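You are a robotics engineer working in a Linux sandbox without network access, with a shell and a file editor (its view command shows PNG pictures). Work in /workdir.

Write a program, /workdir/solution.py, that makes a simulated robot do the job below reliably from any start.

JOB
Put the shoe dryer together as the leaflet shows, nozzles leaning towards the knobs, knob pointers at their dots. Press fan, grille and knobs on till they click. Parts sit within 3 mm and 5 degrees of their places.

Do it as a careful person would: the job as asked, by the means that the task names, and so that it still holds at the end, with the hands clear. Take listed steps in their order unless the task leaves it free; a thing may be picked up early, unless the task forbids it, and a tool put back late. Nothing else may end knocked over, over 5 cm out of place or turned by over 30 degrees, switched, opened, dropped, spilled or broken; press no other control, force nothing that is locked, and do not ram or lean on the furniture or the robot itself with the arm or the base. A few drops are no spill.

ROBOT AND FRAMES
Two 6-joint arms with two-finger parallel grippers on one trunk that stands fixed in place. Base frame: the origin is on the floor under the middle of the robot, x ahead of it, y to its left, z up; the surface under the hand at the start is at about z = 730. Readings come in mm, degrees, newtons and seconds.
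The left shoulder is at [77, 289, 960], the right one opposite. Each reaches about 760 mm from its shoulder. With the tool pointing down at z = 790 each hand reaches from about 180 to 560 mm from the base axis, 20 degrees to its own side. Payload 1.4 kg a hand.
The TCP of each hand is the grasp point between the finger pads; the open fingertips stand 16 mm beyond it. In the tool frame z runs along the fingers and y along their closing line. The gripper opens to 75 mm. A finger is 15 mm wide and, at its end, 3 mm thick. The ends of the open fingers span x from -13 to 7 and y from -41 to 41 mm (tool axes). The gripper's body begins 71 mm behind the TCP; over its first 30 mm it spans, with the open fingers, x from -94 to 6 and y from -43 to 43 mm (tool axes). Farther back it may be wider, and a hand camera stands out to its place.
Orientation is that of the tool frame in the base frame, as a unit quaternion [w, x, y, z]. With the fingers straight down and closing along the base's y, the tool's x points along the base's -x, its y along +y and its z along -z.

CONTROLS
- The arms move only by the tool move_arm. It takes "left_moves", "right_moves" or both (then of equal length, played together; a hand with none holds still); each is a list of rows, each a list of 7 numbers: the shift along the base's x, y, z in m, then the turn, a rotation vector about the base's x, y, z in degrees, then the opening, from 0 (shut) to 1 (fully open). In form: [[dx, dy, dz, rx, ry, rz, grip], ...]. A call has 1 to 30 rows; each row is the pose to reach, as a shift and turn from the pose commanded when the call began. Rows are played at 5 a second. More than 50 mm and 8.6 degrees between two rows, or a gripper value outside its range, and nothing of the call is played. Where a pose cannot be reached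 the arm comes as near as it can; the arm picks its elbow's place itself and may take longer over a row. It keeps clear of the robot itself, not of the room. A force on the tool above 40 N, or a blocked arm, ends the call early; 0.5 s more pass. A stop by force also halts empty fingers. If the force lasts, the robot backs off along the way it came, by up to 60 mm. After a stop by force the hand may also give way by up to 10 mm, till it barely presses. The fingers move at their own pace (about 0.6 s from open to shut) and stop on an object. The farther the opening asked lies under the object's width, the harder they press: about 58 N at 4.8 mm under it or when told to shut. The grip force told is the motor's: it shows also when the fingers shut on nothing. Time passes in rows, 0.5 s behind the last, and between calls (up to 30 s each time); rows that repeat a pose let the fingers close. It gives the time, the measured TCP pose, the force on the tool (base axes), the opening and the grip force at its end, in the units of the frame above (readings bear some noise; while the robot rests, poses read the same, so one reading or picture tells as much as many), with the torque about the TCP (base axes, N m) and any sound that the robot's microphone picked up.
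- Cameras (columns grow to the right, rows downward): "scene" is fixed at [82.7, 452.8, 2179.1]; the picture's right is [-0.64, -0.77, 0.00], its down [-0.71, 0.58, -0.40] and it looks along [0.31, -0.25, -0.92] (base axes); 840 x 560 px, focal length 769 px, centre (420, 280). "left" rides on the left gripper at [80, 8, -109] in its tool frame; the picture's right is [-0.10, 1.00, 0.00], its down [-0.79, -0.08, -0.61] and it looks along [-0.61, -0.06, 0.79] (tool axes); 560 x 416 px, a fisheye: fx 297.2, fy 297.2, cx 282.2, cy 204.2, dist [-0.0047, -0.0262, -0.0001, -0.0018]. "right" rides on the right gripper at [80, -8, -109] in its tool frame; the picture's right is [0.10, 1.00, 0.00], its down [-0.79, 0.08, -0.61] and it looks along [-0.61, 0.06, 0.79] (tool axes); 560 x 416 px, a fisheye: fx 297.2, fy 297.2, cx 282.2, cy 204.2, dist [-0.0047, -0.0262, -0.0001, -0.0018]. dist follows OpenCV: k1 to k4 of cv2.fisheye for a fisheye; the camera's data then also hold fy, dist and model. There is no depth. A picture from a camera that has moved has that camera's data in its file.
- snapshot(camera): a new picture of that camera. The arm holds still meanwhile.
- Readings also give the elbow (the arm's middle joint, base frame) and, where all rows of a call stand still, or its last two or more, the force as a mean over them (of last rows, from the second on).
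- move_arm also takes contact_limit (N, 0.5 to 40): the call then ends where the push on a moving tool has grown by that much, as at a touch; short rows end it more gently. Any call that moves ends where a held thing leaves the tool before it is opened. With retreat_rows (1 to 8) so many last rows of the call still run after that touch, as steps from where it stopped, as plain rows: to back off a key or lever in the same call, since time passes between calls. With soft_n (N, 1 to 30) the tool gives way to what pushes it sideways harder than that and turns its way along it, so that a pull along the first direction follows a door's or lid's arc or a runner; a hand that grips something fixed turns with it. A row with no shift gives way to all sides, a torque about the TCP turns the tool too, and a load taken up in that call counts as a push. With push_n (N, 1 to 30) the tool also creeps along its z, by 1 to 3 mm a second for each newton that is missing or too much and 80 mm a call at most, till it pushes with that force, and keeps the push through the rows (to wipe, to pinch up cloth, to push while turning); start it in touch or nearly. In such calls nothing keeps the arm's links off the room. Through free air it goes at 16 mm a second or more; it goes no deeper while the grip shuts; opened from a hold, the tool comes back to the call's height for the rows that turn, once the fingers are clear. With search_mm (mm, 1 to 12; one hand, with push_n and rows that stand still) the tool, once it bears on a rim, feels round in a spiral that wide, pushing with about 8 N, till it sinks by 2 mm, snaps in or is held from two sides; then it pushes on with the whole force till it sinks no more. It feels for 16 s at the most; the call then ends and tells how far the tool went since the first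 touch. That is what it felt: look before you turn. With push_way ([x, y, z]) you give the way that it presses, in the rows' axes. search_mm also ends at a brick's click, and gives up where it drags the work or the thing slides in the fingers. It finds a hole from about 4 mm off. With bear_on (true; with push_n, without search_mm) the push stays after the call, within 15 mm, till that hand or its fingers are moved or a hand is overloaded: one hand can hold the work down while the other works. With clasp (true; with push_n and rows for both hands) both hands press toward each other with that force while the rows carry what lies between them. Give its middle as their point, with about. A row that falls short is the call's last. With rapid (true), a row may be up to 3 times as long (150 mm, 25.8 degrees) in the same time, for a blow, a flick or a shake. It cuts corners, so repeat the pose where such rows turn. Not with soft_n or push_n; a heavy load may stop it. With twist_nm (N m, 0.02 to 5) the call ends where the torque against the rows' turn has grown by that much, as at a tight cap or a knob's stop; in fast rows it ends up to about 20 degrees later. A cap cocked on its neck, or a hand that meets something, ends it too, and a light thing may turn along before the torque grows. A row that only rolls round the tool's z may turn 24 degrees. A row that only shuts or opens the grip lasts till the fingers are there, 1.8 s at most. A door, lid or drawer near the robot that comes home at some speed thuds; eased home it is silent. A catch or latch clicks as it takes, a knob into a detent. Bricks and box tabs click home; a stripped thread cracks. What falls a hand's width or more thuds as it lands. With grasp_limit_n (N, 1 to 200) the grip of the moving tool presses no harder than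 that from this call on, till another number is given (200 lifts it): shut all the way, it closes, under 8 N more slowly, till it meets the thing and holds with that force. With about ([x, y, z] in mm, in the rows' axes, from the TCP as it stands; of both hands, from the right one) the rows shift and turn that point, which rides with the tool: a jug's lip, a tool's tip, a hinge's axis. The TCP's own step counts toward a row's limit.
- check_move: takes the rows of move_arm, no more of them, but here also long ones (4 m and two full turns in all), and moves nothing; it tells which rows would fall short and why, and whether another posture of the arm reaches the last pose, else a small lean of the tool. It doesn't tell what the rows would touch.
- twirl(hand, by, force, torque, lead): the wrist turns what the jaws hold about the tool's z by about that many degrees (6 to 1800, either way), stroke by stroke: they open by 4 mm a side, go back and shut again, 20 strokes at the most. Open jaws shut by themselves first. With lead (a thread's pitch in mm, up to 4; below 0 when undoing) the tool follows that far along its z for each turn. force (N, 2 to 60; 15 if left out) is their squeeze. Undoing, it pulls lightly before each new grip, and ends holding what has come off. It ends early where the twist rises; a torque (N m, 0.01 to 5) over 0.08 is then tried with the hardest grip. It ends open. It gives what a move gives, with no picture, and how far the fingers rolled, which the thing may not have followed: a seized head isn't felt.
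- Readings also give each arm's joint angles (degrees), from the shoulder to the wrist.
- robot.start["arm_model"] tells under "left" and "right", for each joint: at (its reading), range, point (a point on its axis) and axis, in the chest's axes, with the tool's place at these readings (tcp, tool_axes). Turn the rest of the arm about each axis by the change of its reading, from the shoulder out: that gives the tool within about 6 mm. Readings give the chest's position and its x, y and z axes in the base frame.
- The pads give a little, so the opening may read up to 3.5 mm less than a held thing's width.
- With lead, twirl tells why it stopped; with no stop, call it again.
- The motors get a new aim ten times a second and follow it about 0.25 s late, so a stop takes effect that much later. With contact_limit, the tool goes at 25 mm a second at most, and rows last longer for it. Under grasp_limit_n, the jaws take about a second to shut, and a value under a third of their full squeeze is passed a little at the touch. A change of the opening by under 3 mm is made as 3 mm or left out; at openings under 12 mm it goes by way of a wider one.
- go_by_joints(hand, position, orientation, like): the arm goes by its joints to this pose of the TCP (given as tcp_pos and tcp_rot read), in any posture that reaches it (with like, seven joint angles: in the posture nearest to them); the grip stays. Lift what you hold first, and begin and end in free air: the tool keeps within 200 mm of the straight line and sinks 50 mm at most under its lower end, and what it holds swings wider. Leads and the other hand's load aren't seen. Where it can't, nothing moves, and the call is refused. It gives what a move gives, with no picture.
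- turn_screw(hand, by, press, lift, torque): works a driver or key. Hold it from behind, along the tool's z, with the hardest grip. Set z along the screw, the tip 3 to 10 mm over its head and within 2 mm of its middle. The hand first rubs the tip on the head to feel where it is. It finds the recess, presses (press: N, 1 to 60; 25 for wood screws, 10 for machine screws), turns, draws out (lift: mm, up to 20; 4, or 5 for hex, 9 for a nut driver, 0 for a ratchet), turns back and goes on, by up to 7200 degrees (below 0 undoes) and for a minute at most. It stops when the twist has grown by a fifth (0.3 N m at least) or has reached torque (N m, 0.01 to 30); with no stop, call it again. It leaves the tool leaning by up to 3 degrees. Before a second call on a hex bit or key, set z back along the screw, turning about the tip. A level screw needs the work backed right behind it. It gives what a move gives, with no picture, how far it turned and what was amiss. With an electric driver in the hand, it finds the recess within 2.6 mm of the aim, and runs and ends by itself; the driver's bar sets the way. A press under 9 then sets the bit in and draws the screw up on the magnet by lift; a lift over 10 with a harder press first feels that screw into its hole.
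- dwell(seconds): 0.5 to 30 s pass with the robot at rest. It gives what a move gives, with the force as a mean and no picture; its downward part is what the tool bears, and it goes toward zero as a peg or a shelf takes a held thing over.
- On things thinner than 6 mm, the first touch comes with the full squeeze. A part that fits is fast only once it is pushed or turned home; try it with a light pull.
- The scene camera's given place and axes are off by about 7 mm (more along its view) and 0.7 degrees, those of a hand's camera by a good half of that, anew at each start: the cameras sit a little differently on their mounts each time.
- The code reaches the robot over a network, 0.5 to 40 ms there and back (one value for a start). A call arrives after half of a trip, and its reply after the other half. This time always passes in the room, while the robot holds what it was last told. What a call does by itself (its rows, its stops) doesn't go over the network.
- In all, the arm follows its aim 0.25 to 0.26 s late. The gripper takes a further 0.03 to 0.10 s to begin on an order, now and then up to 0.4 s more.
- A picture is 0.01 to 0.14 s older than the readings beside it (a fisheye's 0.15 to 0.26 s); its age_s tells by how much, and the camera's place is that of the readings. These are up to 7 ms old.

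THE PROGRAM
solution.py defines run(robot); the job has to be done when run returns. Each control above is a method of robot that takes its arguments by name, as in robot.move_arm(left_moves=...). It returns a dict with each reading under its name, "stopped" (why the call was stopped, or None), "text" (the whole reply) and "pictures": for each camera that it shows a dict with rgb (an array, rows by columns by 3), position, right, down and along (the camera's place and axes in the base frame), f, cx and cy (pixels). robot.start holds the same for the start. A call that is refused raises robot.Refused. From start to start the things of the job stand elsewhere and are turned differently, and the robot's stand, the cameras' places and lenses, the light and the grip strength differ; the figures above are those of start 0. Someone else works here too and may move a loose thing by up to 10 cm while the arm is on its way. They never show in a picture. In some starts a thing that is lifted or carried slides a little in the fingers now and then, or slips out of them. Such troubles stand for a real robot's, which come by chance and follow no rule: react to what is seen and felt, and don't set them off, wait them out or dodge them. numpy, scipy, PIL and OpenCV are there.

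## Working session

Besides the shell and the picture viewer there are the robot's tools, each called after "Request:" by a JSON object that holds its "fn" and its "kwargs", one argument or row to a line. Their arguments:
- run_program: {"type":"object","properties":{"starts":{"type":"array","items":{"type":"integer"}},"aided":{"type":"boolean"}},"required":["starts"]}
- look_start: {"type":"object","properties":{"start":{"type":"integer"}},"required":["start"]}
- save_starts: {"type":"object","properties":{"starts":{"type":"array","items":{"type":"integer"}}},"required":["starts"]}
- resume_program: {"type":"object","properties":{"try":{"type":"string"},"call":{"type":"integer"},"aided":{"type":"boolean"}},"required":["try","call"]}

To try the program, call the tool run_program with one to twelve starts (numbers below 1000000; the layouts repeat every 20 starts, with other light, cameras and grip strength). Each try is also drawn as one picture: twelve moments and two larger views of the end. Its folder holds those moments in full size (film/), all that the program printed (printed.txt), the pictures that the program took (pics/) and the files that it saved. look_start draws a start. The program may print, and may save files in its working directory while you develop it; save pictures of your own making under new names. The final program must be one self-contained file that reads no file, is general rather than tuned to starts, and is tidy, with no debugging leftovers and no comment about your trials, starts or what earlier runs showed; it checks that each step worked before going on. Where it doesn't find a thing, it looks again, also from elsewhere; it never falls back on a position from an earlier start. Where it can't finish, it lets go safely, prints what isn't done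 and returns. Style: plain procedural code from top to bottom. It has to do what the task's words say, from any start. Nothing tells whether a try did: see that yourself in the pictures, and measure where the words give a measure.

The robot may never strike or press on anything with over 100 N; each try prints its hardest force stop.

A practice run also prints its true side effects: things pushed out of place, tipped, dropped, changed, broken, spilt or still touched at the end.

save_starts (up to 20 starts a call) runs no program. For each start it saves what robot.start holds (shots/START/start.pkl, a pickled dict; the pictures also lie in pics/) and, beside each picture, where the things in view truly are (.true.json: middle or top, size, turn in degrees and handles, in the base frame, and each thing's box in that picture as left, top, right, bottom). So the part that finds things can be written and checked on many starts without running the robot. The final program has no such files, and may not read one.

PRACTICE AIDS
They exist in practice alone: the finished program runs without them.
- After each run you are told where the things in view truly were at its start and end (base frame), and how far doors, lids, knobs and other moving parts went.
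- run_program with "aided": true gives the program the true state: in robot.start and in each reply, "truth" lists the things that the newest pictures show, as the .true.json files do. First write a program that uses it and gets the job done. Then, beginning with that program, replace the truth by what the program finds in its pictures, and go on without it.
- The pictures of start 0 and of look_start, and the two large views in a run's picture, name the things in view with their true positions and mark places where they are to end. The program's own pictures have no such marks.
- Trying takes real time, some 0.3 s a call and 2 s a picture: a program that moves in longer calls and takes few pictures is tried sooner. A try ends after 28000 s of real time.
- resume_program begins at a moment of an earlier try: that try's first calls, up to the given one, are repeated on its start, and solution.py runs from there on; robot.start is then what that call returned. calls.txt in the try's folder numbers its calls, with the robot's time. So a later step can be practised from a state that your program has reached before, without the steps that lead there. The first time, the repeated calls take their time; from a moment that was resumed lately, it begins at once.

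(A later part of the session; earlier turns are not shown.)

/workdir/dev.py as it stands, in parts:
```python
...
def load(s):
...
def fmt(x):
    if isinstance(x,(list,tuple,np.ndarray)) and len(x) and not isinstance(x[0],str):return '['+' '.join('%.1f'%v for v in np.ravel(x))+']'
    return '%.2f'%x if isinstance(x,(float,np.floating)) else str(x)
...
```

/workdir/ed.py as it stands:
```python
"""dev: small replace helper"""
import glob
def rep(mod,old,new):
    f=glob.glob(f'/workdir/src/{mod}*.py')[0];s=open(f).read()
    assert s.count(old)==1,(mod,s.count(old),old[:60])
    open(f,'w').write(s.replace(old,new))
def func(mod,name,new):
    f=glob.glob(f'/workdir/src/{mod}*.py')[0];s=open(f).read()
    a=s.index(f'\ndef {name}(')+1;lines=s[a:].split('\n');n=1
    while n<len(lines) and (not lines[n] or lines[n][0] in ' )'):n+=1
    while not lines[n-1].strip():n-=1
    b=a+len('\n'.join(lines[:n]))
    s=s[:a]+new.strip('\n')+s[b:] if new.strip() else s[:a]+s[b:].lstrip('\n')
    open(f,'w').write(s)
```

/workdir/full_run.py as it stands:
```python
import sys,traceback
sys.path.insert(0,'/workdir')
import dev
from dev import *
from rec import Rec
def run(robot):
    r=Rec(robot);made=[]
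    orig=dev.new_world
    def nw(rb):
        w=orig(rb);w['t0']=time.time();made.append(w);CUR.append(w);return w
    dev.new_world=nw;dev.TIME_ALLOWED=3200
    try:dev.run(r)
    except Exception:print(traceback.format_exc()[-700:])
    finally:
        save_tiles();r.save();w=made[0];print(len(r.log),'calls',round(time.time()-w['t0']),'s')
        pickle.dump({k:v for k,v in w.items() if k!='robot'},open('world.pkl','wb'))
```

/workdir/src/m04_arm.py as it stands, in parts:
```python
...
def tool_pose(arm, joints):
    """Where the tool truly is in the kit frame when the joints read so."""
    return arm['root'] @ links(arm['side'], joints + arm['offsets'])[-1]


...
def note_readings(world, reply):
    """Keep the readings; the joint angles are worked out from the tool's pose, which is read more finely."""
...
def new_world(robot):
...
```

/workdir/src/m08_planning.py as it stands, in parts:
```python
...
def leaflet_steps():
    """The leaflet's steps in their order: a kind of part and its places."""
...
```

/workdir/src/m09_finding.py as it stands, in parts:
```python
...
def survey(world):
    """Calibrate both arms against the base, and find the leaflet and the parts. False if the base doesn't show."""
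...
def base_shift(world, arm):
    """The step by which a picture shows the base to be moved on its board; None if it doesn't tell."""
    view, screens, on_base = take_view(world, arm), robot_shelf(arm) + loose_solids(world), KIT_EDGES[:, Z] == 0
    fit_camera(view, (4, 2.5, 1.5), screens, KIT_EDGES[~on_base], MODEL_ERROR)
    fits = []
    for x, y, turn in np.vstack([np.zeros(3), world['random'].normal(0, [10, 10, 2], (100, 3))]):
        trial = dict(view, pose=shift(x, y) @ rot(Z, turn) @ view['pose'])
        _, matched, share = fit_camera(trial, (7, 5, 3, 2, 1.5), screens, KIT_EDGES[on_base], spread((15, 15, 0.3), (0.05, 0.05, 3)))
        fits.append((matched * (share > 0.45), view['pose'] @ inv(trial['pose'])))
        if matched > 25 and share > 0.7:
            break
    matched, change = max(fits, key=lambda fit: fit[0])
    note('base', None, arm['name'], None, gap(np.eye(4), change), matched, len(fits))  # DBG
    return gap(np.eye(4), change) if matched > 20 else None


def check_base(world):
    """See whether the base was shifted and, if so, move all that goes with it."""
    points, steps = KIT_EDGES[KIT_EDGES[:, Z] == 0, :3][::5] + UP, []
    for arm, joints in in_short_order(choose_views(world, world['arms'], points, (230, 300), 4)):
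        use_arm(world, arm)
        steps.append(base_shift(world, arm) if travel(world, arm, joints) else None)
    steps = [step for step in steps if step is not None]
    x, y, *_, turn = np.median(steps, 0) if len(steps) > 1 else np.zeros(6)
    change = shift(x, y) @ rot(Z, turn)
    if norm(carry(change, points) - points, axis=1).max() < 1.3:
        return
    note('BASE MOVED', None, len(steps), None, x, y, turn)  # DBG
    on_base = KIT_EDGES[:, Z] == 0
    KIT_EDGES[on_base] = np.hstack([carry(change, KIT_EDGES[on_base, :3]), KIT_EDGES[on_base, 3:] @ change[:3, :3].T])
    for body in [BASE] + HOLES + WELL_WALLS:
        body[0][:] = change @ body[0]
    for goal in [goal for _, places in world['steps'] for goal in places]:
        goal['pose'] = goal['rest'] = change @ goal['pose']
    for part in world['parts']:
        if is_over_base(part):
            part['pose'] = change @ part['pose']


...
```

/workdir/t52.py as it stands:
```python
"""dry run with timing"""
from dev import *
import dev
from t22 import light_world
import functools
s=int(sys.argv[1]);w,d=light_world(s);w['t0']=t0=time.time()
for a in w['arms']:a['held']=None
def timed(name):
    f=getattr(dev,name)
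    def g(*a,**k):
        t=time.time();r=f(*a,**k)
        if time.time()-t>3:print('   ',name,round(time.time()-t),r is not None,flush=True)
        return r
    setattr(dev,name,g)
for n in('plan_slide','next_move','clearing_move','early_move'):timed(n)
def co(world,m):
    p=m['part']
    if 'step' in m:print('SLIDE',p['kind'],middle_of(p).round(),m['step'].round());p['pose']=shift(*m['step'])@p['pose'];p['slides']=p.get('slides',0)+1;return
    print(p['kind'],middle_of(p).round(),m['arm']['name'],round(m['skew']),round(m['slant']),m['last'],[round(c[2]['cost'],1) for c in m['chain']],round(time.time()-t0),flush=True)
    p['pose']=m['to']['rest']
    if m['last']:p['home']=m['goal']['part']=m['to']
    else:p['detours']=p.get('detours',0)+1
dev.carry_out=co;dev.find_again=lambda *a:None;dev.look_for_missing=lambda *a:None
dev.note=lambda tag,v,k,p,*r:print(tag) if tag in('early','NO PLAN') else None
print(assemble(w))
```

```bash
cd /workdir; cat > replay.py <<'E'
"""dev: robot that replays a run's log and pictures"""
from dev import *
import dev,json
class Replay:
    Refused=RuntimeError
    def __init__(s,run):
        s.run=run;s.L=pickle.load(open(run+'/log.pkl','rb'))['log'];s.i=0;s.log=[0];s.truth=None
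        s.start=s.L[0][2]
        s.files=dict(zip([i for i,(n,k,r) in enumerate(s.L) if n=='snapshot'],sorted([f for f in glob.glob(run+'/pics/*.png') if '/000_' not in f],key=lambda f:int(f.split('/')[-1].split('_')[0]))))
    def pic(s,i):
        f=s.files[i];p=json.load(open(f[:-4]+'.json'));p['rgb']=cv2.imread(f)[...,::-1];return p
    def move_arm(s,**k):
        s.i+=1;s.log.append(0);assert s.L[s.i][0]=='move_arm',s.i;return s.L[s.i][2]
    def snapshot(s,camera):
        s.i+=1;s.log.append(0);assert s.L[s.i][0]=='snapshot' and s.L[s.i][1]['camera']==camera,s.i;return {'pictures':{camera:s.pic(s.i)}}
    def at(s,w,i):
        """make call i (a snapshot) the next"""
        j=i-1
        while s.L[j][0]!='move_arm':j-=1
        note_readings(w,s.L[j][2]);s.i=i-1;return w['arms'][s.L[i][1]['camera']=='right']
E
cat > t63.py <<'E'
from replay import *
import os
r=Replay('runs/027_start47');dev.note=lambda *x:None
if not os.path.exists('tmp/w47.pkl'):
    w=new_world(r);dev.add_parts=lambda *a:None;dev.look_for_missing=lambda *a:None;print(survey(w),r.i);w.pop('robot');pickle.dump(w,open('tmp/w47.pkl','wb'))
w=pickle.load(open('tmp/w47.pkl','rb'));w['robot']=r
w['parts']=[{'kind':k,'pose':g['pose']} for k,P in leaflet_steps()[:5] for g in P]
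dev.note=lambda *x:print('   ',[fmt(y) for y in x[4:]],end=' ')
for i in [i for i in r.files if 560<i<800]+[i for i in r.files if 3000<i<3100]:
    a=r.at(w,i);t=time.time();print(i,end='');base_shift(w,a);print('%.1f'%(time.time()-t),fmt(tool_pose(a,a['joints'])[:3,3]))
E
python3 t63.py
```

```text
True 79
561    ['[0.0 0.0 -0.0 0.0 -0.0 -0.0]', '0', '101'] 0.3 [-62.8 240.0 1.0]
569    ['[0.0 0.0 0.0 0.0 -0.0 0.0]', '0', '101'] 0.3 [-62.0 241.1 -6.6]
571    ['[0.0 0.0 -0.0 0.0 -0.0 0.0]', '0', '101'] 0.3 [-163.7 306.5 -2.8]
577    ['[0.0 0.0 0.0 -0.0 0.0 0.0]', '0', '101'] 0.3 [-165.3 308.4 -32.7]
587    ['[-0.0 0.0 0.0 0.0 0.0 0.0]', '0', '101'] 0.3 [-163.7 307.5 0.3]
589    ['[-0.0 0.0 0.0 0.0 0.0 0.0]', '0', '101'] 0.3 [-203.7 381.6 10.1]
591    ['[-0.8 0.2 0.0 -0.0 -0.0 -0.3]', '25', '101'] 0.3 [-184.5 349.6 26.6]
594    ['[0.0 -0.0 0.0 -0.0 0.0 0.0]', '0', '101'] 0.3 [-172.0 366.1 -10.0]
599    ['[0.0 0.0 0.0 0.0 0.0 0.0]', '0', '101'] 0.3 [-169.5 340.1 -11.6]
602    ['[0.8 0.2 0.1 -0.0 -0.0 -0.0]', '62', '1'] 0.0 [17.1 -46.7 68.8]
608    ['[0.3 -0.3 -0.2 0.0 -0.0 -0.1]', '69', '1'] 0.0 [17.2 -46.9 53.4]
615    ['[0.6 0.1 -0.2 0.0 -0.0 -0.1]', '68', '1'] 0.0 [16.5 -47.3 48.7]
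624    ['[0.8 1.2 0.0 -0.0 -0.0 -0.1]', '68', '1'] 0.0 [18.1 -23.0 45.2]
628    ['[-0.4 0.3 0.0 -0.0 0.0 -0.1]', '35', '1'] 0.0 [-116.8 139.4 -2.4]
636    ['[1.9 -3.4 -0.0 0.0 0.0 -0.5]', '38', '1'] 0.0 [-116.2 118.7 -28.7]
637    ['[1.7 -3.4 -0.1 0.0 0.0 -0.5]', '37', '1'] 0.0 [-116.2 118.7 -28.7]
640    ['[3.5 -4.3 0.2 -0.0 -0.0 -0.7]', '66', '1'] 0.0 [-181.6 -14.0 -7.1]
646    ['[3.9 -5.3 0.4 -0.0 -0.0 -0.8]', '38', '101'] 0.3 [-164.0 -17.1 -25.9]
654    ['[5.1 -3.9 0.2 -0.0 -0.0 -0.6]', '33', '101'] 0.3 [-165.4 -34.9 3.4]
656    ['[3.1 -4.5 -0.1 0.0 0.0 -0.9]', '71', '1'] 0.0 [-187.6 -12.7 38.3]
658    ['[2.3 -1.9 -0.1 0.0 -0.0 -0.3]', '50', '1'] 0.0 [-144.9 -10.1 34.2]
661    ['[4.5 -4.6 0.1 0.0 -0.0 -0.4]', '26', '1'] 0.0 [-163.1 -10.9 -1.0]
669    ['[3.1 -2.7 0.1 0.0 -0.0 -0.2]', '39', '1'] 0.0 [-165.3 -13.3 -7.1]
671    ['[2.6 -3.8 0.0 0.0 0.0 -0.4]', '105', '1'] 0.0 [-56.1 28.2 61.8]
677    ['[2.6 -3.8 0.0 0.0 -0.0 -0.4]', '89', '1'] 0.0 [-53.8 29.9 38.4]
684    ['[2.6 -3.8 0.0 0.0 -0.0 -0.4]', '81', '1'] 0.0 [-56.9 29.7 34.5]
688    ['[2.5 -3.7 -0.0 0.0 -0.0 -0.4]', '81', '1'] 0.0 [-55.0 29.3 25.7]
696    ['[2.6 -3.7 0.1 -0.0 -0.0 -0.4]', '89', '1'] 0.0 [-53.4 29.8 58.8]
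698    ['[2.4 -2.4 0.1 -0.0 -0.0 -0.5]', '90', '1'] 0.0 [-35.7 52.3 96.3]
701    ['[2.5 -3.6 -0.1 -0.0 -0.0 -0.3]', '63', '1'] 0.0 [-79.5 23.5 86.1]
706    ['[2.5 -4.4 -0.3 0.0 -0.0 -0.2]', '47', '1'] 0.0 [-109.0 -54.8 0.9]
708    ['[2.7 -3.7 -0.1 0.0 0.0 -0.4]', '53', '1'] 0.0 [-127.0 -37.7 20.4]
712    ['[2.2 -3.3 -0.1 -0.0 0.0 -0.4]', '80', '1'] 0.0 [-109.3 -52.1 45.7]
714    ['[2.3 -3.8 -0.1 0.0 0.0 -0.3]', '60', '1'] 0.0 [-118.3 -52.4 22.6]
719    ['[3.3 -3.5 0.0 -0.0 0.0 -0.5]', '53', '1'] 0.0 [-111.6 -54.1 0.4]
725    ['[3.1 -3.0 0.2 -0.0 0.0 -0.4]', '55', '1'] 0.0 [-109.9 -48.7 -9.3]
728    ['[3.4 -3.3 0.3 -0.0 -0.0 -0.4]', '72', '1'] 0.0 [-53.7 -34.6 58.6]
734    ['[3.0 -3.6 0.1 -0.0 -0.0 -0.3]', '49', '25'] 0.1 [-52.6 -31.7 36.7]
741    ['[2.3 -4.3 -0.2 0.0 0.0 -0.3]', '35', '101'] 0.3 [-55.4 -30.0 30.1]
745    ['[2.6 -3.4 -0.1 0.0 0.0 -0.4]', '28', '101'] 0.3 [-55.4 -31.9 21.0]
755    ['[3.3 -3.2 0.3 -0.0 -0.0 -0.5]', '43', '101'] 0.3 [-56.5 -31.5 55.5]
758    ['[2.1 -4.2 -0.0 0.0 -0.0 -0.4]', '77', '1'] 0.0 [-41.6 -97.9 64.7]
761    ['[2.4 -4.1 -0.1 0.0 0.0 -0.4]', '88', '1'] 0.0 [-102.9 -63.7 79.2]
764    ['[2.5 -3.5 0.0 0.0 -0.0 -0.3]', '60', '101'] 0.3 [-80.9 381.3 81.9]
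769    ['[2.9 -3.7 -0.1 0.0 0.0 -0.2]', '52', '101'] 0.3 [-72.5 381.4 66.6]
771    ['[2.4 -3.7 -0.0 -0.0 -0.0 -0.4]', '42', '101'] 0.3 [44.9 100.3 123.3]
776    ['[2.5 -3.6 -0.0 0.0 0.0 -0.5]', '36', '101'] 0.3 [46.6 97.2 102.2]
783    ['[2.5 -3.6 -0.0 0.0 0.0 -0.5]', '36', '101'] 0.3 [44.9 98.2 97.7]
798    ['[2.5 -3.5 0.0 -0.0 -0.0 -0.5]', '48', '101'] 0.3 [38.1 96.9 111.4]
3008    ['[-1.3 4.6 0.1 0.0 -0.0 2.2]', '0', '101'] 0.3 [-49.2 -94.0 112.0]
3012    ['[-1.9 2.7 0.0 0.0 -0.0 2.2]', '0', '101'] 0.3 [-53.1 -97.0 105.8]
3019    ['[-3.7 -3.8 0.0 0.0 -0.0 0.9]', '0', '101'] 0.3 [-55.5 -98.3 97.8]
3027    ['[-1.0 0.7 -0.0 -0.0 0.0 2.0]', '0', '101'] 0.3 [-51.9 -97.8 114.1]
3032    ['[-1.2 0.3 -0.0 -0.0 0.0 2.1]', '0', '101'] 0.3 [-53.5 -98.8 107.1]
3039    ['[-3.1 -0.9 0.0 0.0 -0.0 1.2]', '0', '101'] 0.3 [-54.3 -97.2 97.9]
3048    ['[-0.4 0.9 -0.0 -0.0 0.0 1.9]', '0', '101'] 0.3 [-52.6 -97.0 119.8]
3050    ['[-2.3 4.2 -0.0 0.0 0.0 0.7]', '0', '101'] 0.3 [-120.1 186.7 81.3]
3056    ['[-4.6 3.7 -0.0 0.0 0.0 0.5]', '0', '101'] 0.3 [-121.0 190.4 48.1]
3066    ['[2.2 -6.2 0.0 -0.0 -0.0 0.1]', '0', '101'] 0.3 [-123.9 179.3 78.8]
3068    ['[0.0 0.0 0.0 -0.0 -0.0 -0.0]', '0', '101'] 0.3 [-123.1 251.9 20.5]
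3070    ['[-2.8 -8.2 0.0 -0.0 -0.0 1.3]', '14', '101'] 0.3 [-155.2 249.8 56.2]
3075    ['[1.4 4.5 0.1 0.0 -0.0 0.2]', '10', '101'] 0.3 [-134.2 146.1 52.9]
3081    ['[-15.0 -13.8 -0.0 -0.0 0.0 1.5]', '1', '101'] 0.3 [-121.8 182.6 58.3]
3083    ['[-3.0 -14.8 -0.0 -0.0 0.0 -3.0]', '5', '101'] 0.3 [-58.6 -98.8 119.5]
3089    ['[-4.3 -3.8 -0.0 -0.0 0.0 0.7]', '0', '101'] 0.3 [-57.2 -101.5 99.0]
3094    ['[-7.5 -4.9 0.0 0.0 -0.0 0.3]', '0', '101'] 0.3 [-57.2 -101.1 91.3]
```

```bash
cd /workdir; python3 - <<'E'
s=open('t63.py').read()
s=s.replace("leaflet_steps()[:5] for g in P]","leaflet_steps()[:7] for g in P][:-1]").replace("[i for i in r.files if 560<i<800]+[i for i in r.files if 3000<i<3100]","[i for i in r.files if 1000<i<3100][::12]")
s+="\nmont([np.ascontiguousarray(r.pic(i)['rgb'][...,::-1]) for i in (3008,3050,3089)],3,'tmp/v.png')\n"
open('t64.py','w').write(s)
E
python3 t64.py
```

```text
1008    ['[0.0 -0.0 0.0 -0.0 0.0 0.0]', '0', '101'] 0.2 [-164.6 342.2 17.3]
1068    ['[0.0 0.0 0.0 0.0 0.0 0.0]', '0', '101'] 0.2 [-166.3 352.9 -1.6]
1173    ['[22.2 5.4 -0.0 0.0 -0.0 0.9]', '4', '101'] 0.3 [33.0 -99.1 88.5]
1246    ['[2.8 -2.6 -0.0 -0.0 -0.0 -0.4]', '36', '1'] 0.0 [36.6 -126.9 119.6]
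1296    ['[2.5 -4.0 -0.1 0.0 -0.0 -0.3]', '44', '1'] 0.0 [11.6 -91.6 116.0]
1345    ['[2.7 -4.0 -0.1 -0.0 -0.0 -0.5]', '38', '1'] 0.0 [8.3 -138.7 80.2]
1393    ['[-0.0 0.0 0.0 -0.0 0.0 0.0]', '0', '101'] 0.2 [-122.0 360.0 24.7]
1439    ['[2.4 -2.8 -0.0 0.0 -0.0 -0.5]', '30', '1'] 0.0 [-94.3 159.1 49.0]
1471    ['[0.0 -0.0 0.0 -0.0 0.0 0.0]', '0', '101'] 0.2 [140.6 306.2 52.9]
1529    ['[2.0 -6.3 0.1 -0.0 0.0 -0.3]', '22', '101'] 0.2 [-42.2 187.2 28.3]
1575    ['[2.7 -2.9 -0.0 0.0 -0.0 -0.4]', '23', '101'] 0.3 [-63.3 61.1 128.4]
1655    ['[-0.3 -12.4 -0.1 -0.0 0.0 1.5]', '24', '101'] 0.3 [-64.3 -98.2 92.7]
1766    ['[0.4 -11.8 -0.0 0.0 0.0 1.7]', '19', '101'] 0.3 [-119.2 -54.1 34.0]
1846    ['[0.3 -11.8 0.0 -0.0 -0.0 1.4]', '33', '101'] 0.3 [-50.7 -100.5 102.9]
1970    ['[0.3 -11.8 -0.0 0.0 0.0 1.4]', '32', '101'] 0.3 [-57.1 -99.2 107.3]
2051    ['[0.5 -12.0 -0.0 0.0 0.0 1.4]', '33', '25'] 0.1 [-54.5 -100.6 113.0]
2100    ['[0.8 -11.0 -0.0 -0.0 -0.0 1.9]', '17', '101'] 0.3 [-48.8 -93.9 97.9]
2219    ['[0.3 -10.6 -0.0 -0.0 -0.0 2.8]', '17', '101'] 0.3 [-47.9 -92.5 97.9]
2315    ['[-0.4 -11.5 -0.0 0.0 -0.0 3.0]', '14', '101'] 0.3 [-48.9 -94.6 103.4]
2395    ['[0.4 -12.3 -0.0 -0.0 -0.0 1.4]', '29', '4'] 0.0 [-79.7 -176.4 75.7]
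2492    ['[-1.9 -1.4 -0.0 -0.0 -0.0 2.8]', '0', '101'] 0.3 [-52.9 -103.4 111.9]
2594    ['[5.6 -1.1 0.0 0.0 -0.0 -1.3]', '0', '101'] 0.3 [-50.9 -103.7 98.3]
2710    ['[-0.0 -11.1 -0.1 -0.0 0.0 1.3]', '31', '5'] 0.0 [-119.9 -19.8 46.3]
2789    ['[0.5 -11.8 -0.0 -0.0 0.0 1.4]', '34', '31'] 0.1 [-49.1 -98.7 113.9]
2869    ['[0.5 -11.8 -0.0 -0.0 0.0 1.4]', '30', '101'] 0.2 [-54.3 -96.8 97.6]
2942    ['[0.5 -11.8 -0.0 -0.0 0.0 1.4]', '31', '101'] 0.2 [-53.1 -96.4 97.9]
3012    ['[0.2 -12.0 -0.1 -0.0 0.0 1.4]', '33', '17'] 0.1 [-53.1 -97.0 105.8]
3081    ['[0.0 0.0 -0.0 0.0 -0.0 -0.0]', '0', '101'] 0.2 [-121.8 182.6 58.3]
```

View /workdir/tmp/v.png

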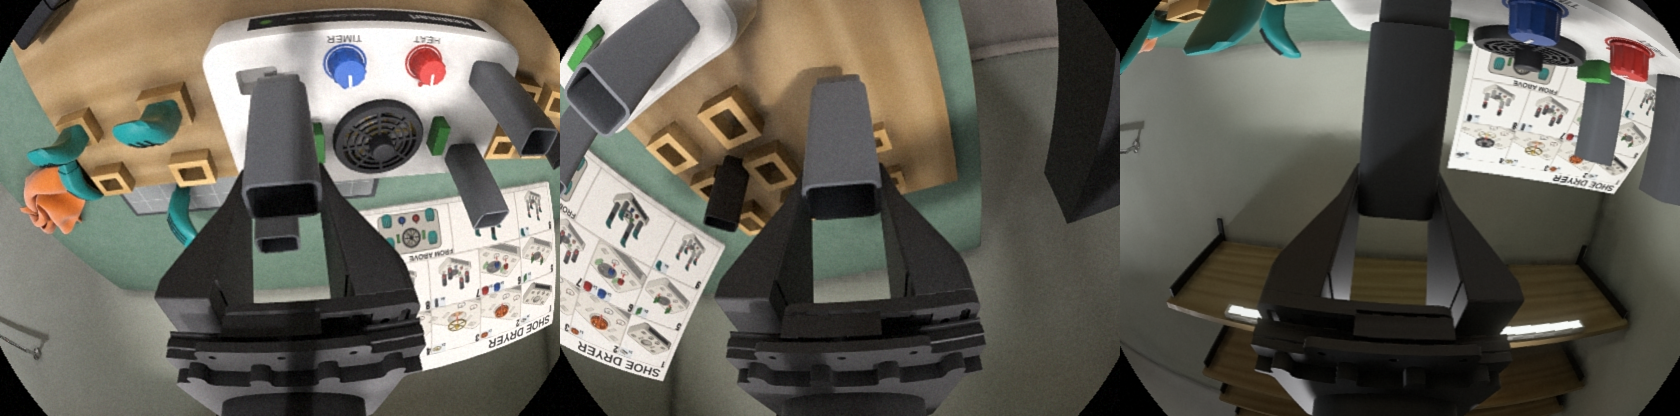

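```bash
cd /workdir; cat > tmp/e63.py <<'E'
from ed import *
rep('m09','''    steps = [step for step in steps if step is not None]
    x, y, *_, turn = np.median(steps, 0) if len(steps) > 1 else np.zeros(6)
''','''    steps = [step for step in steps if step is not None]
    steps = [step for step in steps if norm(step - np.median(steps, 0)) < 1.5]
    x, y, *_, turn = np.mean(steps, 0) if len(steps) > 1 else np.zeros(6)
''')
rep('m09',"matched * (share > 0.45)","matched * (share > 0.35)")
E
PYTHONPATH=. python3 tmp/e63.py; cat t39.py | head -30; timeout 400 python3 t39.py 11 2>&1 | tail -30; rm -rf runs/027_start47/pics; df -h . | tail -1
```

```text
"""kinematic dry run of the planner on saved surveys"""
from dev import *
import dev
from t22 import light_world
for s in map(int,sys.argv[1:]):
    w,d=light_world(s);w['t0']=t=time.time();out=[]
    for a in w['arms']:a['held']=None
    def co(world,m):
        if 'step' in m:return sl(world,m)
        p=m['part'];out.append(f"{p['kind'][0]}{p['kind'][1]}:{m['arm']['name'][0]}"+(f"s{m['skew']:.0f}" if m['skew'] else '')+(f"/{m['slant']:.0f}" if m['slant']>50 else '')+('' if m['last'] else '>'))
        p['pose']=m['to']['rest']
        if m['last']:p['home']=m['goal']['part']=m['to']
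        else:p['detours']=p.get('detours',0)+1
    def sl(world,m):
        p=m['part'];out.append(f"SLIDE:{m['arm']['name'][0]}{fmt(m['step'][:2])}");p['pose']=shift(*m['step'])@p['pose'];p['slides']=p.get('slides',0)+1
    dev.slide=sl;dev.carry_out=co;dev.find_again=lambda *a:None;dev.look_for_missing=lambda *a:None
    dev.note=lambda tag,v,k,p,*r:out.append(tag.upper()) if tag in('early','NO PLAN') else None
    left=assemble(w)
    print(s,d['origin'][:2],' '.join(out),'LEFT' if left else '',[(p['kind'],middle_of(p).round(),round(tilt_of(p['pose']))) for p in spare_parts(w,left[0])] if left else '',round(time.time()-t),flush=True)
Traceback (most recent call last):
  File "/workdir/t39.py", line 18, in <module>
    left=assemble(w)
  File "/workdir/src/m11_job.py", line 147, in assemble
    steps = world['steps']
            ~~~~~^^^^^^^^^
KeyError: 'steps'
/dev/vda        252G  6.3G   75G   8% /
```

```bash
cd /workdir; sed -i "s/w,d=light_world(s);/w,d=light_world(s);w['time']=0;w['steps']=leaflet_steps();/" t39.py t52.py; (timeout 500 python3 t39.py 11 13 2>&1 | tail -30) & (timeout 500 python3 t39.py 14 16 | tail); wait; cat solution.py
```

```text
14 [499.  41.] fa:l du:r gr:l ca:l ca:r he:l ti:l lo:l lo:l/115> lo:r/55 lo:l lo:l/105> lo:l/55 sh:l sh:ls30/110> sh:r/55 no:r/59> no:r/68> no:l/55 no:r> no:r/60 no:l/60 no:r   66
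16 [449.  41.] fa:l du:r gr:l ca:l ca:l he:l ti:r/110> ti:r lo:l lo:ls32/105> lo:r/55 lo:l lo:l sh:l sh:l no:r/90> no:r/85> no:l/55 no:r no:r/72 no:r/81   74
11 [449.  -9.] fa:r du:r gr:l ca:l ca:r he:l ti:l lo:l lo:l/115> lo:r/55 lo:l lo:r sh:l sh:l/55 SLIDE:r[-0.0 -105.0] no:r/95> no:l> no:r> no:l/55 no:r no:l no:r   164
13 [449.  -9.] fa:r du:r gr:l ca:l ca:l he:r ti:r lo:l lo:l/100> lo:r/60 lo:l lo:l/120> lo:l/55 sh:l sh:r/50 no:rs15> no:l/60 no:r no:r/110> no:l> no:l no:r   78
import sys;sys.path.insert(0,"/workdir")
from full_run import run
```

Request:
{"fn": "run_program", "kwargs": {
  "starts": [51,53,54,56],
  "aided": true
}}

```text
start 51: the program ran to its end; ended at 1581 s after 871 calls; force stops 0; side effects: none; picture: runs/028_start51/film.png
truly, at the start (base frame, mm): long duct middle [607.0, 347.0, 781.0], turned 168.0 degrees; dryer nozzle middle [631.0, -132.0, 741.0], turned 68.0 degrees; long duct middle [267.0, 129.0, 792.0], turned 169.0 degrees; dryer nozzle middle [607.0, -329.0, 773.0], turned 113.0 degrees; long duct middle [652.0, 144.0, 744.0], turned -94.0 degrees; dryer nozzle middle [429.0, -224.0, 786.0], turned -90.0 degrees; long duct middle [280.0, 340.0, 792.0], turned -76.0 degrees; dryer nozzle middle [404.0, -338.0, 785.0], turned -2.0 degrees; short duct middle [443.0, 261.0, 782.0], turned -90.0 degrees; charcoal cartridge middle [415.0, 301.0, 763.0], turned -100.0 degrees; short duct middle [488.0, 241.0, 781.0], turned -10.0 degrees; charcoal cartridge middle [279.0, 175.0, 763.0], turned -98.0 degrees; dust filter middle [291.0, -311.0, 748.0], turned 0.0 degrees; heat knob middle [258.0, 60.0, 750.0], turned 119.0 degrees; timer knob middle [289.0, -24.0, 750.0], turned -60.0 degrees;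 fan wheel middle [275.0, -174.0, 753.0], turned -176.0 degrees
truly, at the end (base frame, mm): long duct middle [498.0, 89.0, 832.0], turned 90.0 degrees; dryer nozzle middle [386.0, 89.0, 909.0], turned -90.0 degrees; long duct middle [400.0, -107.0, 832.0], turned 90.0 degrees; dryer nozzle middle [484.0, 89.0, 969.0], turned -90.0 degrees; long duct middle [498.0, -107.0, 832.0], turned -90.0 degrees; dryer nozzle middle [484.0, -108.0, 969.0], turned -90.0 degrees; long duct middle [400.0, 89.0, 832.0], turned -90.0 degrees; dryer nozzle middle [387.0, -107.0, 909.0], turned -90.0 degrees; short duct middle [498.0, -108.0, 905.0], turned -91.0 degrees; charcoal cartridge middle [466.0, 49.0, 793.0], turned 90.0 degrees; short duct middle [498.0, 89.0, 905.0], turned -89.0 degrees; charcoal cartridge middle [466.0, -67.0, 793.0], turned -90.0 degrees; dust filter middle [469.0, -9.0, 796.0], turned -46.0 degrees; heat knob middle [392.0, 23.0, 808.0], turned -92.0 degrees; timer knob middle [392.0, -41.0, 808.0], turned -94.0 degrees; fan grille middle [470.0, -9.0, 808.0], turned 9.0 degrees
The shoe dryer is put together.
872 calls 1028 s

start 53: the program ran to its end; ended at 1839 s after 975 calls; force stops 0; side effects: none; picture: runs/028_start53/film.png
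truly, at the start (base frame, mm): long duct middle [627.0, 293.0, 744.0], turned -115.0 degrees; dryer nozzle middle [615.0, -136.0, 773.0], turned 99.0 degrees; long duct middle [560.0, 220.0, 793.0], turned 136.0 degrees; dryer nozzle middle [668.0, -397.0, 741.0], turned 38.0 degrees; long duct middle [401.0, 202.0, 793.0], turned 154.0 degrees; dryer nozzle middle [430.0, -224.0, 786.0], turned -90.0 degrees; long duct middle [369.0, 472.0, 748.0], turned -76.0 degrees; dryer nozzle middle [403.0, -291.0, 784.0], turned -175.0 degrees; short duct middle [258.0, 271.0, 780.0], turned -94.0 degrees; charcoal cartridge middle [323.0, 362.0, 763.0], turned -63.0 degrees; short duct middle [482.0, 203.0, 780.0], turned -104.0 degrees; charcoal cartridge middle [437.0, 152.0, 763.0], turned -83.0 degrees; dust filter middle [295.0, -380.0, 748.0], turned -152.0 degrees; heat knob middle [284.0, 113.0, 750.0], turned -39.0 degrees; timer knob middle [261.0, -37.0, 750.0], turned 116.0 degrees; fan wheel middle [309.0, -179.0, 753.0], turned 42.0 degrees
truly, at the end (base frame, mm): long duct middle [400.0, -107.0, 832.0], turned -90.0 degrees; dryer nozzle middle [387.0, 89.0, 909.0], turned -89.0 degrees; long duct middle [498.0, 89.0, 832.0], turned 90.0 degrees; dryer nozzle middle [485.0, -108.0, 969.0], turned -86.0 degrees; long duct middle [400.0, 89.0, 832.0], turned 90.0 degrees; dryer nozzle middle [484.0, 90.0, 969.0], turned -90.0 degrees; long duct middle [498.0, -107.0, 832.0], turned -89.0 degrees; dryer nozzle middle [386.0, -107.0, 909.0], turned -90.0 degrees; short duct middle [498.0, -107.0, 905.0], turned -87.0 degrees; charcoal cartridge middle [466.0, -66.0, 793.0], turned -90.0 degrees; short duct middle [497.0, 90.0, 905.0], turned -90.0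 degrees; charcoal cartridge middle [466.0, 50.0, 793.0], turned -90.0 degrees; dust filter middle [470.0, -8.0, 796.0], turned -84.0 degrees; heat knob middle [392.0, 23.0, 808.0], turned -93.0 degrees; timer knob middle [392.0, -41.0, 808.0], turned -92.0 degrees; fan grille middle [470.0, -9.0, 808.0], turned 119.0 degrees
The shoe dryer is put together.
976 calls 1235 s

start 54: the program ran to its end; ended at 1892 s after 1013 calls; force stops 0; side effects: none; picture: runs/028_start54/film.png
truly, at the start (base frame, mm): long duct middle [635.0, 430.0, 781.0], turned -91.0 degrees; dryer nozzle middle [646.0, -97.0, 773.0], turned 165.0 degrees; long duct middle [672.0, 341.0, 760.0], turned 147.0 degrees; dryer nozzle middle [663.0, -258.0, 773.0], turned 30.0 degrees; long duct middle [618.0, 212.0, 792.0], turned -179.0 degrees; dryer nozzle middle [545.0, -139.0, 784.0], turned 75.0 degrees; long duct middle [437.0, 529.0, 744.0], turned -151.0 degrees; dryer nozzle middle [476.0, -233.0, 784.0], turned -38.0 degrees; short duct middle [661.0, 159.0, 753.0], turned 175.0 degrees; charcoal cartridge middle [342.0, 422.0, 763.0], turned 1.0 degrees; short duct middle [493.0, 236.0, 782.0], turned -90.0 degrees; charcoal cartridge middle [370.0, 94.0, 763.0], turned 55.0 degrees; dust filter middle [396.0, -329.0, 748.0], turned 160.0 degrees; heat knob middle [322.0, 102.0, 750.0], turned 28.0 degrees; timer knob middle [369.0, 33.0, 750.0], turned -111.0 degrees; fan wheel middle [297.0, -151.0, 752.0], turned 179.0 degrees
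truly, at the end (base frame, mm): long duct middle [548.0, 139.0, 832.0], turned -90.0 degrees; dryer nozzle middle [1042.0, -468.0, 749.0], turned 90.0 degrees; long duct middle [450.0, -57.0, 832.0], turned -90.0 degrees; dryer nozzle middle [535.0, 139.0, 969.0], turned -89.0 degrees; long duct middle [450.0, 139.0, 832.0], turned 90.0 degrees; dryer nozzle middle [534.0, -56.0, 969.0], turned -92.0 degrees; long duct middle [548.0, -57.0, 832.0], turned 89.0 degrees; dryer nozzle middle [437.0, 139.0, 909.0], turned -90.0 degrees; short duct middle [548.0, -57.0, 905.0], turned -92.0 degrees; charcoal cartridge middle [516.0, 99.0, 793.0], turned -90.0 degrees; short duct middle [549.0, 139.0, 905.0], turned -90.0 degrees; charcoal cartridge middle [516.0, -17.0, 793.0], turned 90.0 degrees; dust filter middle [520.0, 41.0, 796.0], turned -160.0 degrees; heat knob middle [442.0, 73.0, 808.0], turned -88.0 degrees; timer knob middle [442.0, 9.0, 808.0], turned -90.0 degrees; fan grille middle [520.0, 41.0, 808.0], turned 161.0 degrees
Not fitted: nozzle
1014 calls 1185 s

start 56: the program ran to its end; ended at 1425 s after 843 calls; force stops 0; side effects: none; picture: runs/028_start56/film.png
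truly, at the start (base frame, mm): long duct middle [598.0, 339.0, 781.0], turned 12.0 degrees; dryer nozzle middle [533.0, -232.0, 784.0], turned -101.0 degrees; long duct middle [489.0, 231.0, 792.0], turned -90.0 degrees; dryer nozzle middle [528.0, -407.0, 751.0], turned 69.0 degrees; long duct middle [623.0, 197.0, 755.0], turned -93.0 degrees; dryer nozzle middle [491.0, -209.0, 760.0], turned -132.0 degrees; long duct middle [392.0, 406.0, 792.0], turned -103.0 degrees; dryer nozzle middle [384.0, -362.0, 757.0], turned 104.0 degrees; short duct middle [405.0, 259.0, 781.0], turned -117.0 degrees; charcoal cartridge middle [274.0, 344.0, 763.0], turned 142.0 degrees; short duct middle [610.0, 256.0, 769.0], turned -176.0 degrees; charcoal cartridge middle [304.0, 290.0, 763.0], turned -31.0 degrees; dust filter middle [280.0, -310.0, 748.0], turned 97.0 degrees; heat knob middle [260.0, 79.0, 750.0], turned 119.0 degrees; timer knob middle [232.0, 37.0, 742.0], turned 88.0 degrees; fan wheel middle [263.0, -94.0, 753.0], turned -71.0 degrees
truly, at the end (base frame, mm): long duct middle [400.0, -57.0, 832.0], turned -89.0 degrees; dryer nozzle middle [387.0, 139.0, 909.0], turned -89.0 degrees; long duct middle [400.0, 139.0, 832.0], turned -90.0 degrees; dryer nozzle middle [484.0, -57.0, 969.0], turned -90.0 degrees; long duct middle [498.0, -56.0, 832.0], turned -90.0 degrees; dryer nozzle middle [386.0, -57.0, 909.0], turned -89.0 degrees; long duct middle [498.0, 139.0, 832.0], turned -89.0 degrees; dryer nozzle middle [485.0, 139.0, 969.0], turned -89.0 degrees; short duct middle [498.0, -57.0, 905.0], turned -90.0 degrees; charcoal cartridge middle [466.0, 99.0, 793.0], turned 90.0 degrees; short duct middle [498.0, 140.0, 905.0], turned 91.0 degrees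; charcoal cartridge middle [466.0, -17.0, 793.0], turned -89.0 degrees; dust filter middle [469.0, 41.0, 796.0], turned 6.0 degrees; heat knob middle [392.0, 73.0, 808.0], turned -92.0 degrees; timer knob middle [392.0, 9.0, 808.0], turned -88.0 degrees; fan grille middle [470.0, 41.0, 808.0], turned -26.0 degrees
The shoe dryer is put together.
844 calls 966 s
```

```bash
cd /workdir; for s in 51 53 54 56; do python3 sm.py 028_start$s | cut -c1-200; grep -h "TOUCH\|NO ROOM\|BASE\|^base" runs/028_start$s/notes.txt; done; tail -22 runs/028_start54/notes.txt | cut -c1-220
```

```text
== runs/028_start51
gr l @145 [-84,195,-50] z1.0 sk0 sl20: STOP(stopped in row 5 (left hand): the held thing left the tool; ) NOTPUT LOST found
ca r @250 [-170,184,-37] z1.0 sk0 sl15: check#23(q0.19)
ca r @270 [-170,183,-37] z1.0 sk0 sl20: check#25(q0.00) load#26(q0.00) s2
no> r @377 [184,-123,-51] z0.3 sk15 sl95: load#45(q0.46,e4)
lo> l @437 [202,154,-57] z-0.0 sk0 sl115: check#54(q0.68,e3) NOTPUT load#57(q0.56,e3) load#58(q0.56,e3)
no> r @653 [153,-322,-22] z1.0 sk0 sl20: closer#91(q-0.06,e22) closer#92(q-0.05,e23) found
no l @707 [-73,187,-39] z0.1 sk0 sl58: shut23/20,1N load#95(q0.24,e4,t0/4) load#96(q0.22,e4,t0/4) s1
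no> l @775 [-166,-118,-40] z0.3 sk0 sl11: load#106(q0.40,e3) load#107(q0.29,e3) s6
plain: fa du gr ca he ti lo lo lo lo sh sh no no no
base left [0.4 -0.6 -0.0 0.0 0.0 -0.1] 168 1
base left [-0.2 -0.4 -0.1 0.0 0.0 0.0] 190 1
base right [0.2 0.0 -0.2 -0.0 -0.0 0.0] 154 1
base right [0.0 0.2 -0.0 -0.0 0.0 -0.1] 172 1
base left [0.1 0.0 -0.1 0.0 0.0 -0.0] 149 1
base right [0.2 0.8 -0.2 -0.0 0.0 0.0] 133 1
base right [0.1 -0.0 -0.1 -0.0 0.0 -0.1] 144 1
base right [0.2 -0.8 -0.0 -0.0 -0.0 0.1] 92 1
base right [0.1 0.1 -0.1 0.0 0.0 0.0] 67 1
base right [-0.1 -0.0 -0.0 -0.0 -0.0 0.0] 71 1
base left [0.0 -0.1 -0.1 0.0 0.0 -0.0] 65 1
base left [0.0 -0.2 -0.1 0.0 -0.0 -0.0] 65 1
== runs/028_start53
lo> l @539 [178,301,-56] z-0.0 sk0 sl120: load#66(q0.44,e4)
no r @667 [-14,-215,-9] z1.0 sk0 sl48: load#85(q0.50,e4) load#86(q0.29,e6,t0/4) load#87(q0.30,e5,t0/4) s1 load#88(q0.31,e6) load#89(q0.33,e6) s11
no> r @724 [221,-390,-51] z0.3 sk0 sl110: load#92(q0.37,e6)
no r @804 [-130,-351,-38] z0.1 sk0 sl65: load#104(q0.27,e4,t87/91) load#105(q0.33,t0/11) load#106(q0.40,t0/10) s15
no> r @856 [161,-128,-22] z1.0 sk15 sl26: check#109(q0.74,e3) load#110(q0.60,e3) closer#113(q-0.10,e18,t94/87) closer#114(q-0.00,e17) found
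no l @912 [-79,188,-39] z0.1 sk0 sl58: shut23/20,1N s4
plain: fa du gr ca ca he ti lo lo> lo lo lo sh sh no> no
== runs/028_start54
sh> l @533 [164,118,-46] z0.2 sk30 sl110: load#75(q0.50,e3)
no> r @592 [41,-178,-11] z1.0 sk0 sl11: closer#88(q-0.34,e39,t93/70) closer#89(q-0.30,e37,t88/70) found
no l @674 [-168,-363,-38] z0.1 sk0 sl55: shut22/20,1N load#96(q0.18,e3) load#98(q0.47,e3) s1
no> r @713 [-76,-276,-40] z0.3 sk0 sl28: load#102(q0.34,e3) load#103(q0.43,e4) load#104(q0.36,e4)
no r @740 [-110,-359,-38] z0.1 sk0 sl60: s17
no> r @791 [146,-143,-22] z1.0 sk15 sl54: load#113(q0.51,e4) STOP( stopped in row 17 (right hand): the held thing left the too) NOTPUT LOST
no r @907 [-20,-270,-11] z1.0 sk0 sl59: load#117(q0.77,e3) s1
plain: fa du gr ca ca he ti lo lo> lo lo lo> lo sh sh no>
base left [-1.8 2.4 -0.0 0.0 -0.0 3.1] 19 101
base left [-0.1 -0.3 0.0 0.0 0.0 -0.0] 36 101
base right [-0.1 0.4 0.0 -0.0 -0.0 0.2] 19 101
base right [0.4 -0.1 0.0 0.0 -0.0 0.0] 32 1
== runs/028_start56
lo> l @85 [173,155,-43] z0.3 sk21 sl110: load#2(q0.63,e4) slip#2
du r @161 [-170,-351,-54] z1.0 sk0 sl25: check#11(q-0.23,e97) closer#12(q-0.37,e97) closer#13(q-0.41,e97) found
ca l @288 [-145,249,-37] z1.0 sk0 sl20: load#30(q0.63,e3) s4
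ti r @391 [-120,-297,-46] z0.1 sk0 sl30: seat#51(q0.23)
lo r @457 [-120,-164,-44] z-0.0 sk0 sl55: load#60(q0.65,e3) s2
lo l @520 [150,297,-19] z1.0 sk0 sl25: load#69(q0.71,e3) load#71(q0.62,e3) s3
no> r @638 [72,-452,-47] z0.1 sk0 sl90: load#90(q0.49,e3) load#91(q0.50,e4)
no l @669 [-171,-243,-37] z0.0 sk0 sl55: shut22/20,1N load#94(q0.18) s1
no r @701 [-107,-354,-38] z0.1 sk0 sl60: s5 correct load#102(q0.30,e8) load#103(q0.32,e7) s5 correct s11
no r @807 [49,-250,-38] z0.1 sk0 sl81: load#113(q0.32,e5) load#114(q0.36,e5,t1/10) load#115(q0.39,e5,t0/10) s13
plain: fa du gr ca he ti> lo lo sh sh no> no
base left [0.1 0.2 0.1 -0.0 -0.0 -0.0] 179 1
base left [0.5 1.3 0.0 -0.0 -0.0 -0.1] 188 1
base right [-0.0 0.2 0.0 -0.0 0.0 -0.0] 198 1
base right [0.5 -1.1 0.1 0.0 -0.0 0.1] 172 1
check nozzle [1.3 1.0 1.4 0.7 -0.5 0.8] 0.59 0.66 ERR[1.4 1.0 2.4] tilt 1/0 #112
shut nozzle 40.10 40.68 [-1.8 0.4 -0.3] [-1.1 -0.2 0.4]
load nozzle [2.1 4.6 0.4 -3.7 0.2 2.8] 0.49 0.51  True ERR[2.4 -0.0 2.6] tilt 1/1 #113
route 4 67.57 [141.0 -150.0 15.0] [168.0 -401.0 501.0] [-154.0 80.0 221.0] [-127.0 144.0 33.0]
STOP right stopped in row 17 (right hand): the held thing left the tool; the commanded pose is now the measured one [193.3 -372.0 451.1] [-0.2 -0.3 0.1] []
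NOT PUT nozzle 
LOST nozzle [240.1 -379.2 409.0]
base left [-1.8 2.4 -0.0 0.0 -0.0 3.1] 19 101
base left [-0.1 -0.3 0.0 0.0 0.0 -0.0] 36 101
base right [-0.1 0.4 0.0 -0.0 -0.0 0.2] 19 101
base right [0.4 -0.1 0.0 0.0 -0.0 0.0] 32 1
plan nozzle 1.95 [1.9]
MOVE nozzle right [-19.6 -269.6 -11.0] 1.00 to [-49.0 98.0 67.0] 1.00 skew 0.00 slant 59.00 1 907 1068.76
check nozzle [0.5 0.4 -0.7 0.8 -0.5 0.4] 0.47 0.50 ERR[-0.4 -0.4 -0.2] tilt 1/0 #114
shut nozzle 38.80 40.25 [0.1 -0.8 0.3] [-0.2 -0.6 0.2]
load nozzle [0.6 0.4 0.4 -0.0 -0.1 0.0] 0.59 0.63  True ERR[-0.1 -1.2 -0.4] tilt 1/1 #115
route 4 65.88 [-30.0 -278.0 23.0] [40.0 -445.0 373.0] [-67.0 54.0 339.0] [-66.0 98.0 159.0]
load nozzle [0.0 -0.0 -0.0 -0.0 -0.1 -0.0] 0.64 0.74  True ERR[-1.9 0.1 0.2] tilt 1/1 #116
load nozzle [0.1 -0.0 -0.1 -0.0 0.0 -0.0] 0.66 0.77  True ERR[-3.2 -0.1 0.6] tilt 0/1 #117
landed nozzle [-6.0 -2.5 -13.0 -1.1 1.7 0.6] [-0.9 -5.7 0.5]
  stroke 2 19.60 [-0.4 0.8 0.3 0.4 0.6] [0.7 1.1 4.2] 1.20 [0.0 0.0]
seat nozzle [-0.2 0.2 -0.4 0.3 -0.2 -0.1] 0.54 0.65 rivals [2.4 3.2 3.0 1.9 1.5] ERR[-1.5 -0.0 -0.2] tilt 0/0 #118
```

```bash
cd /workdir; grep -h "^route" runs/028_start5[1346]/notes.txt | python3 -c "
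import sys,re
for l in sys.stdin:
    P=[list(map(float,p.split())) for p in re.findall(r'\[(.*?)\]',l)]
    z=[p[2] for p in P]
    if max(z)>max(z[0],z[-1])+60:print(l.strip().replace('.0',''))
"; grep -h "^route" runs/028_start5[1346]/notes.txt | wc -l; grep -n "LOST" -B3 -A12 runs/028_start51/notes.txt | cut -c1-200
```

```text
route 4 26.97 [-162 -304 -7] [-66 -262 71] [104 -72 154] [19 -0 43]
route 4 17.38 [-171 178 19] [-141 188 64] [95 -128 148] [17 -62 70]
route 4 27.91 [153 -118 -13] [214 -134 86] [-56 -115 112] [-168 -149 7]
route 5 18.94 [149 160 -13] [70 69 120] [-10 -21 120] [-90 -112 120] [-170 -202 4]
route 4 32.60 [-184 135 65] [-184 135 65] [-57 -99 231] [-52 -97 117]
route 4 24.36 [31 253 41] [31 253 41] [42 103 242] [49 101 178]
route 4 29.59 [137 -328 1] [150 -373 110] [-12 167 305] [-71 167 20]
route 4 67.50 [-84 216 -5] [-120 237 -14] [60 166 372] [29 104 237]
route 4 302 [-17 -215 36] [-12 -228 79] [92 -117 317] [37 -98 229]
route 4 62.30 [-166 -104 1] [-163 -81 193] [134 149 396] [-6 345 44]
route 4 22.53 [-158 -369 -9] [-121 -386 22] [144 -8 106] [19 -0 44]
route 4 24.55 [-132 377 20] [-51 453 141] [67 2 111] [17 -49 69]
route 4 16.68 [-165 115 -13] [-165 115 -13] [-52 39 117] [-58 32 55]
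route 6 51.27 [-75 462 -6] [-75 462 120] [-48 329 120] [-51 196 120] [-94 63 120] [-166 -70 11]
route 4 69.22 [-165 -131 3] [-127 -113 30] [86 -117 207] [49 -115 110]
route 4 20.33 [150 316 -16] [169 227 158] [-10 -86 177] [-159 -136 2]
route 4 47.82 [-175 -200 0] [-113 -164 101] [-32 -102 235] [-65 -98 109]
route 4 17.79 [24 216 41] [81 272 70] [61 123 323] [41 98 177]
route 4 47.15 [-194 264 31] [-194 264 31] [-24 -124 399] [48 -112 170]
route 4 37.57 [-31 -220 47] [1 -305 72] [24 93 384] [23 96 239]
route 4 53.18 [202 -373 -25] [174 -729 168] [-95 -1 171] [-168 96 -3]
route 4 106.54 [-167 134 -1] [-88 108 175] [-122 -373 218] [-138 -347 20]
route 4 323 [147 -130 6] [312 -388 249] [28 138 346] [-73 172 23]
route 4 26.46 [-46 -286 32] [-96 -265 75] [-41 -58 251] [-59 -98 165]
route 4 17.20 [-209 -186 -5] [-115 -160 63] [71 4 119] [18 2 48]
route 4 20.15 [-111 -366 -9] [-21 -411 65] [-7 63 117] [12 -0 42]
route 4 250 [-162 382 19] [-162 382 19] [24 59 134] [16 63 67]
route 4 24.69 [-136 44 15] [-133 43 76] [68 -102 194] [17 -66 70]
route 4 10.59 [124 388 44] [160 441 142] [103 188 203] [40 98 113]
route 4 27.80 [-68 494 -12] [-3 464 91] [-124 62 69] [-164 97 4]
route 4 28.40 [113 172 64] [205 328 182] [4 158 172] [-50 102 117]
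route 4 310 [137 301 -11] [161 268 215] [-164 -212 97] [-175 -182 8]
route 4 58.83 [-158 -244 3] [-166 -284 11] [-60 -42 219] [-49 -113 107]
route 4 31.62 [140 123 -17] [166 119 166] [-144 -185 169] [-154 -166 11]
route 4 55.55 [-150 -195 2] [-64 -199 97] [74 -121 227] [50 -115 154]
route 4 388 [153 -316 30] [160 -198 281] [-42 -353 139] [-191 -331 10]
route 4 67.57 [141 -150 15] [168 -401 501] [-154 80 221] [-127 144 33]
route 4 65.88 [-30 -278 23] [40 -445 373] [-67 54 339] [-66 98 159]
route 4 16.65 [202 157 7] [217 153 90] [-112 -213 81] [-119 -198 7]
route 4 32.77 [-178 305 19] [-161 307 48] [24 57 127] [17 62 65]
route 4 341 [-150 246 21] [-148 284 57] [37 -64 153] [11 -57 70]
route 4 34.19 [-121 -203 -2] [-105 -186 59] [38 -68 342] [34 -99 105]
route 4 19.22 [144 299 51] [154 300 125] [-49 -98 184] [-49 -96 117]
route 4 35.42 [-60 226 37] [21 238 72] [93 44 306] [35 -98 172]
route 4 432 [83 -274 32] [100 -269 180] [-77 75 328] [-62 98 167]
88
54-route 7 36.74 [-86.0 199.0 -3.0] [-86.0 199.0 80.0] [-10.0 150.0 80.0] [36.0 100.0 80.0] [41.0 50.0 80.0] [18.0 -0.0 80.0] [18.0 -0.0 56.0]
55-STOP left stopped in row 5 (left hand): the held thing left the tool; the commanded pose is now the measured one [-57.2 185.5 85.8] [-0.3 -0.3 -0.9] []
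56-NOT PUT grille 
57:LOST grille [-58.4 183.4 55.6]
58-found grille [-87.1 196.5 -50.0] 1.00 1.03
59-base left [0.4 -0.6 -0.0 0.0 0.0 -0.1] 168 1
60-base left [-0.2 -0.4 -0.1 0.0 0.0 0.0] 190 1
61-base right [0.2 0.0 -0.2 -0.0 -0.0 0.0] 154 1
62-base right [0.0 0.2 -0.0 -0.0 0.0 -0.1] 172 1
63-plan grille 1.70 [1.7]
64-MOVE grille left [-87.1 196.5 -50.0] 1.00 to [21.0 0.0 -5.8] 1.00 skew 0.00 slant 20.00 1 180 274.04
65-check grille [-0.4 -0.7 -0.3 -0.6 0.4 0.2] 0.56 0.69 #13
66-shut grille 20.40 19.80 [0.5 0.7 -0.1] [0.7 -0.2 1.3]
67-load grille [-0.1 -0.1 -0.5 0.2 -0.6 -0.1] 0.42 0.53  True #14
68-route 7 36.62 [-88.0 199.0 -1.0] [-88.0 199.0 80.0] [-12.0 150.0 80.0] [35.0 100.0 80.0] [41.0 50.0 80.0] [18.0 0.0 80.0] [18.0 0.0 57.0]
69-load grille [-0.1 0.1 0.1 0.1 -0.2 -0.0] 0.51 0.65  True #15
```

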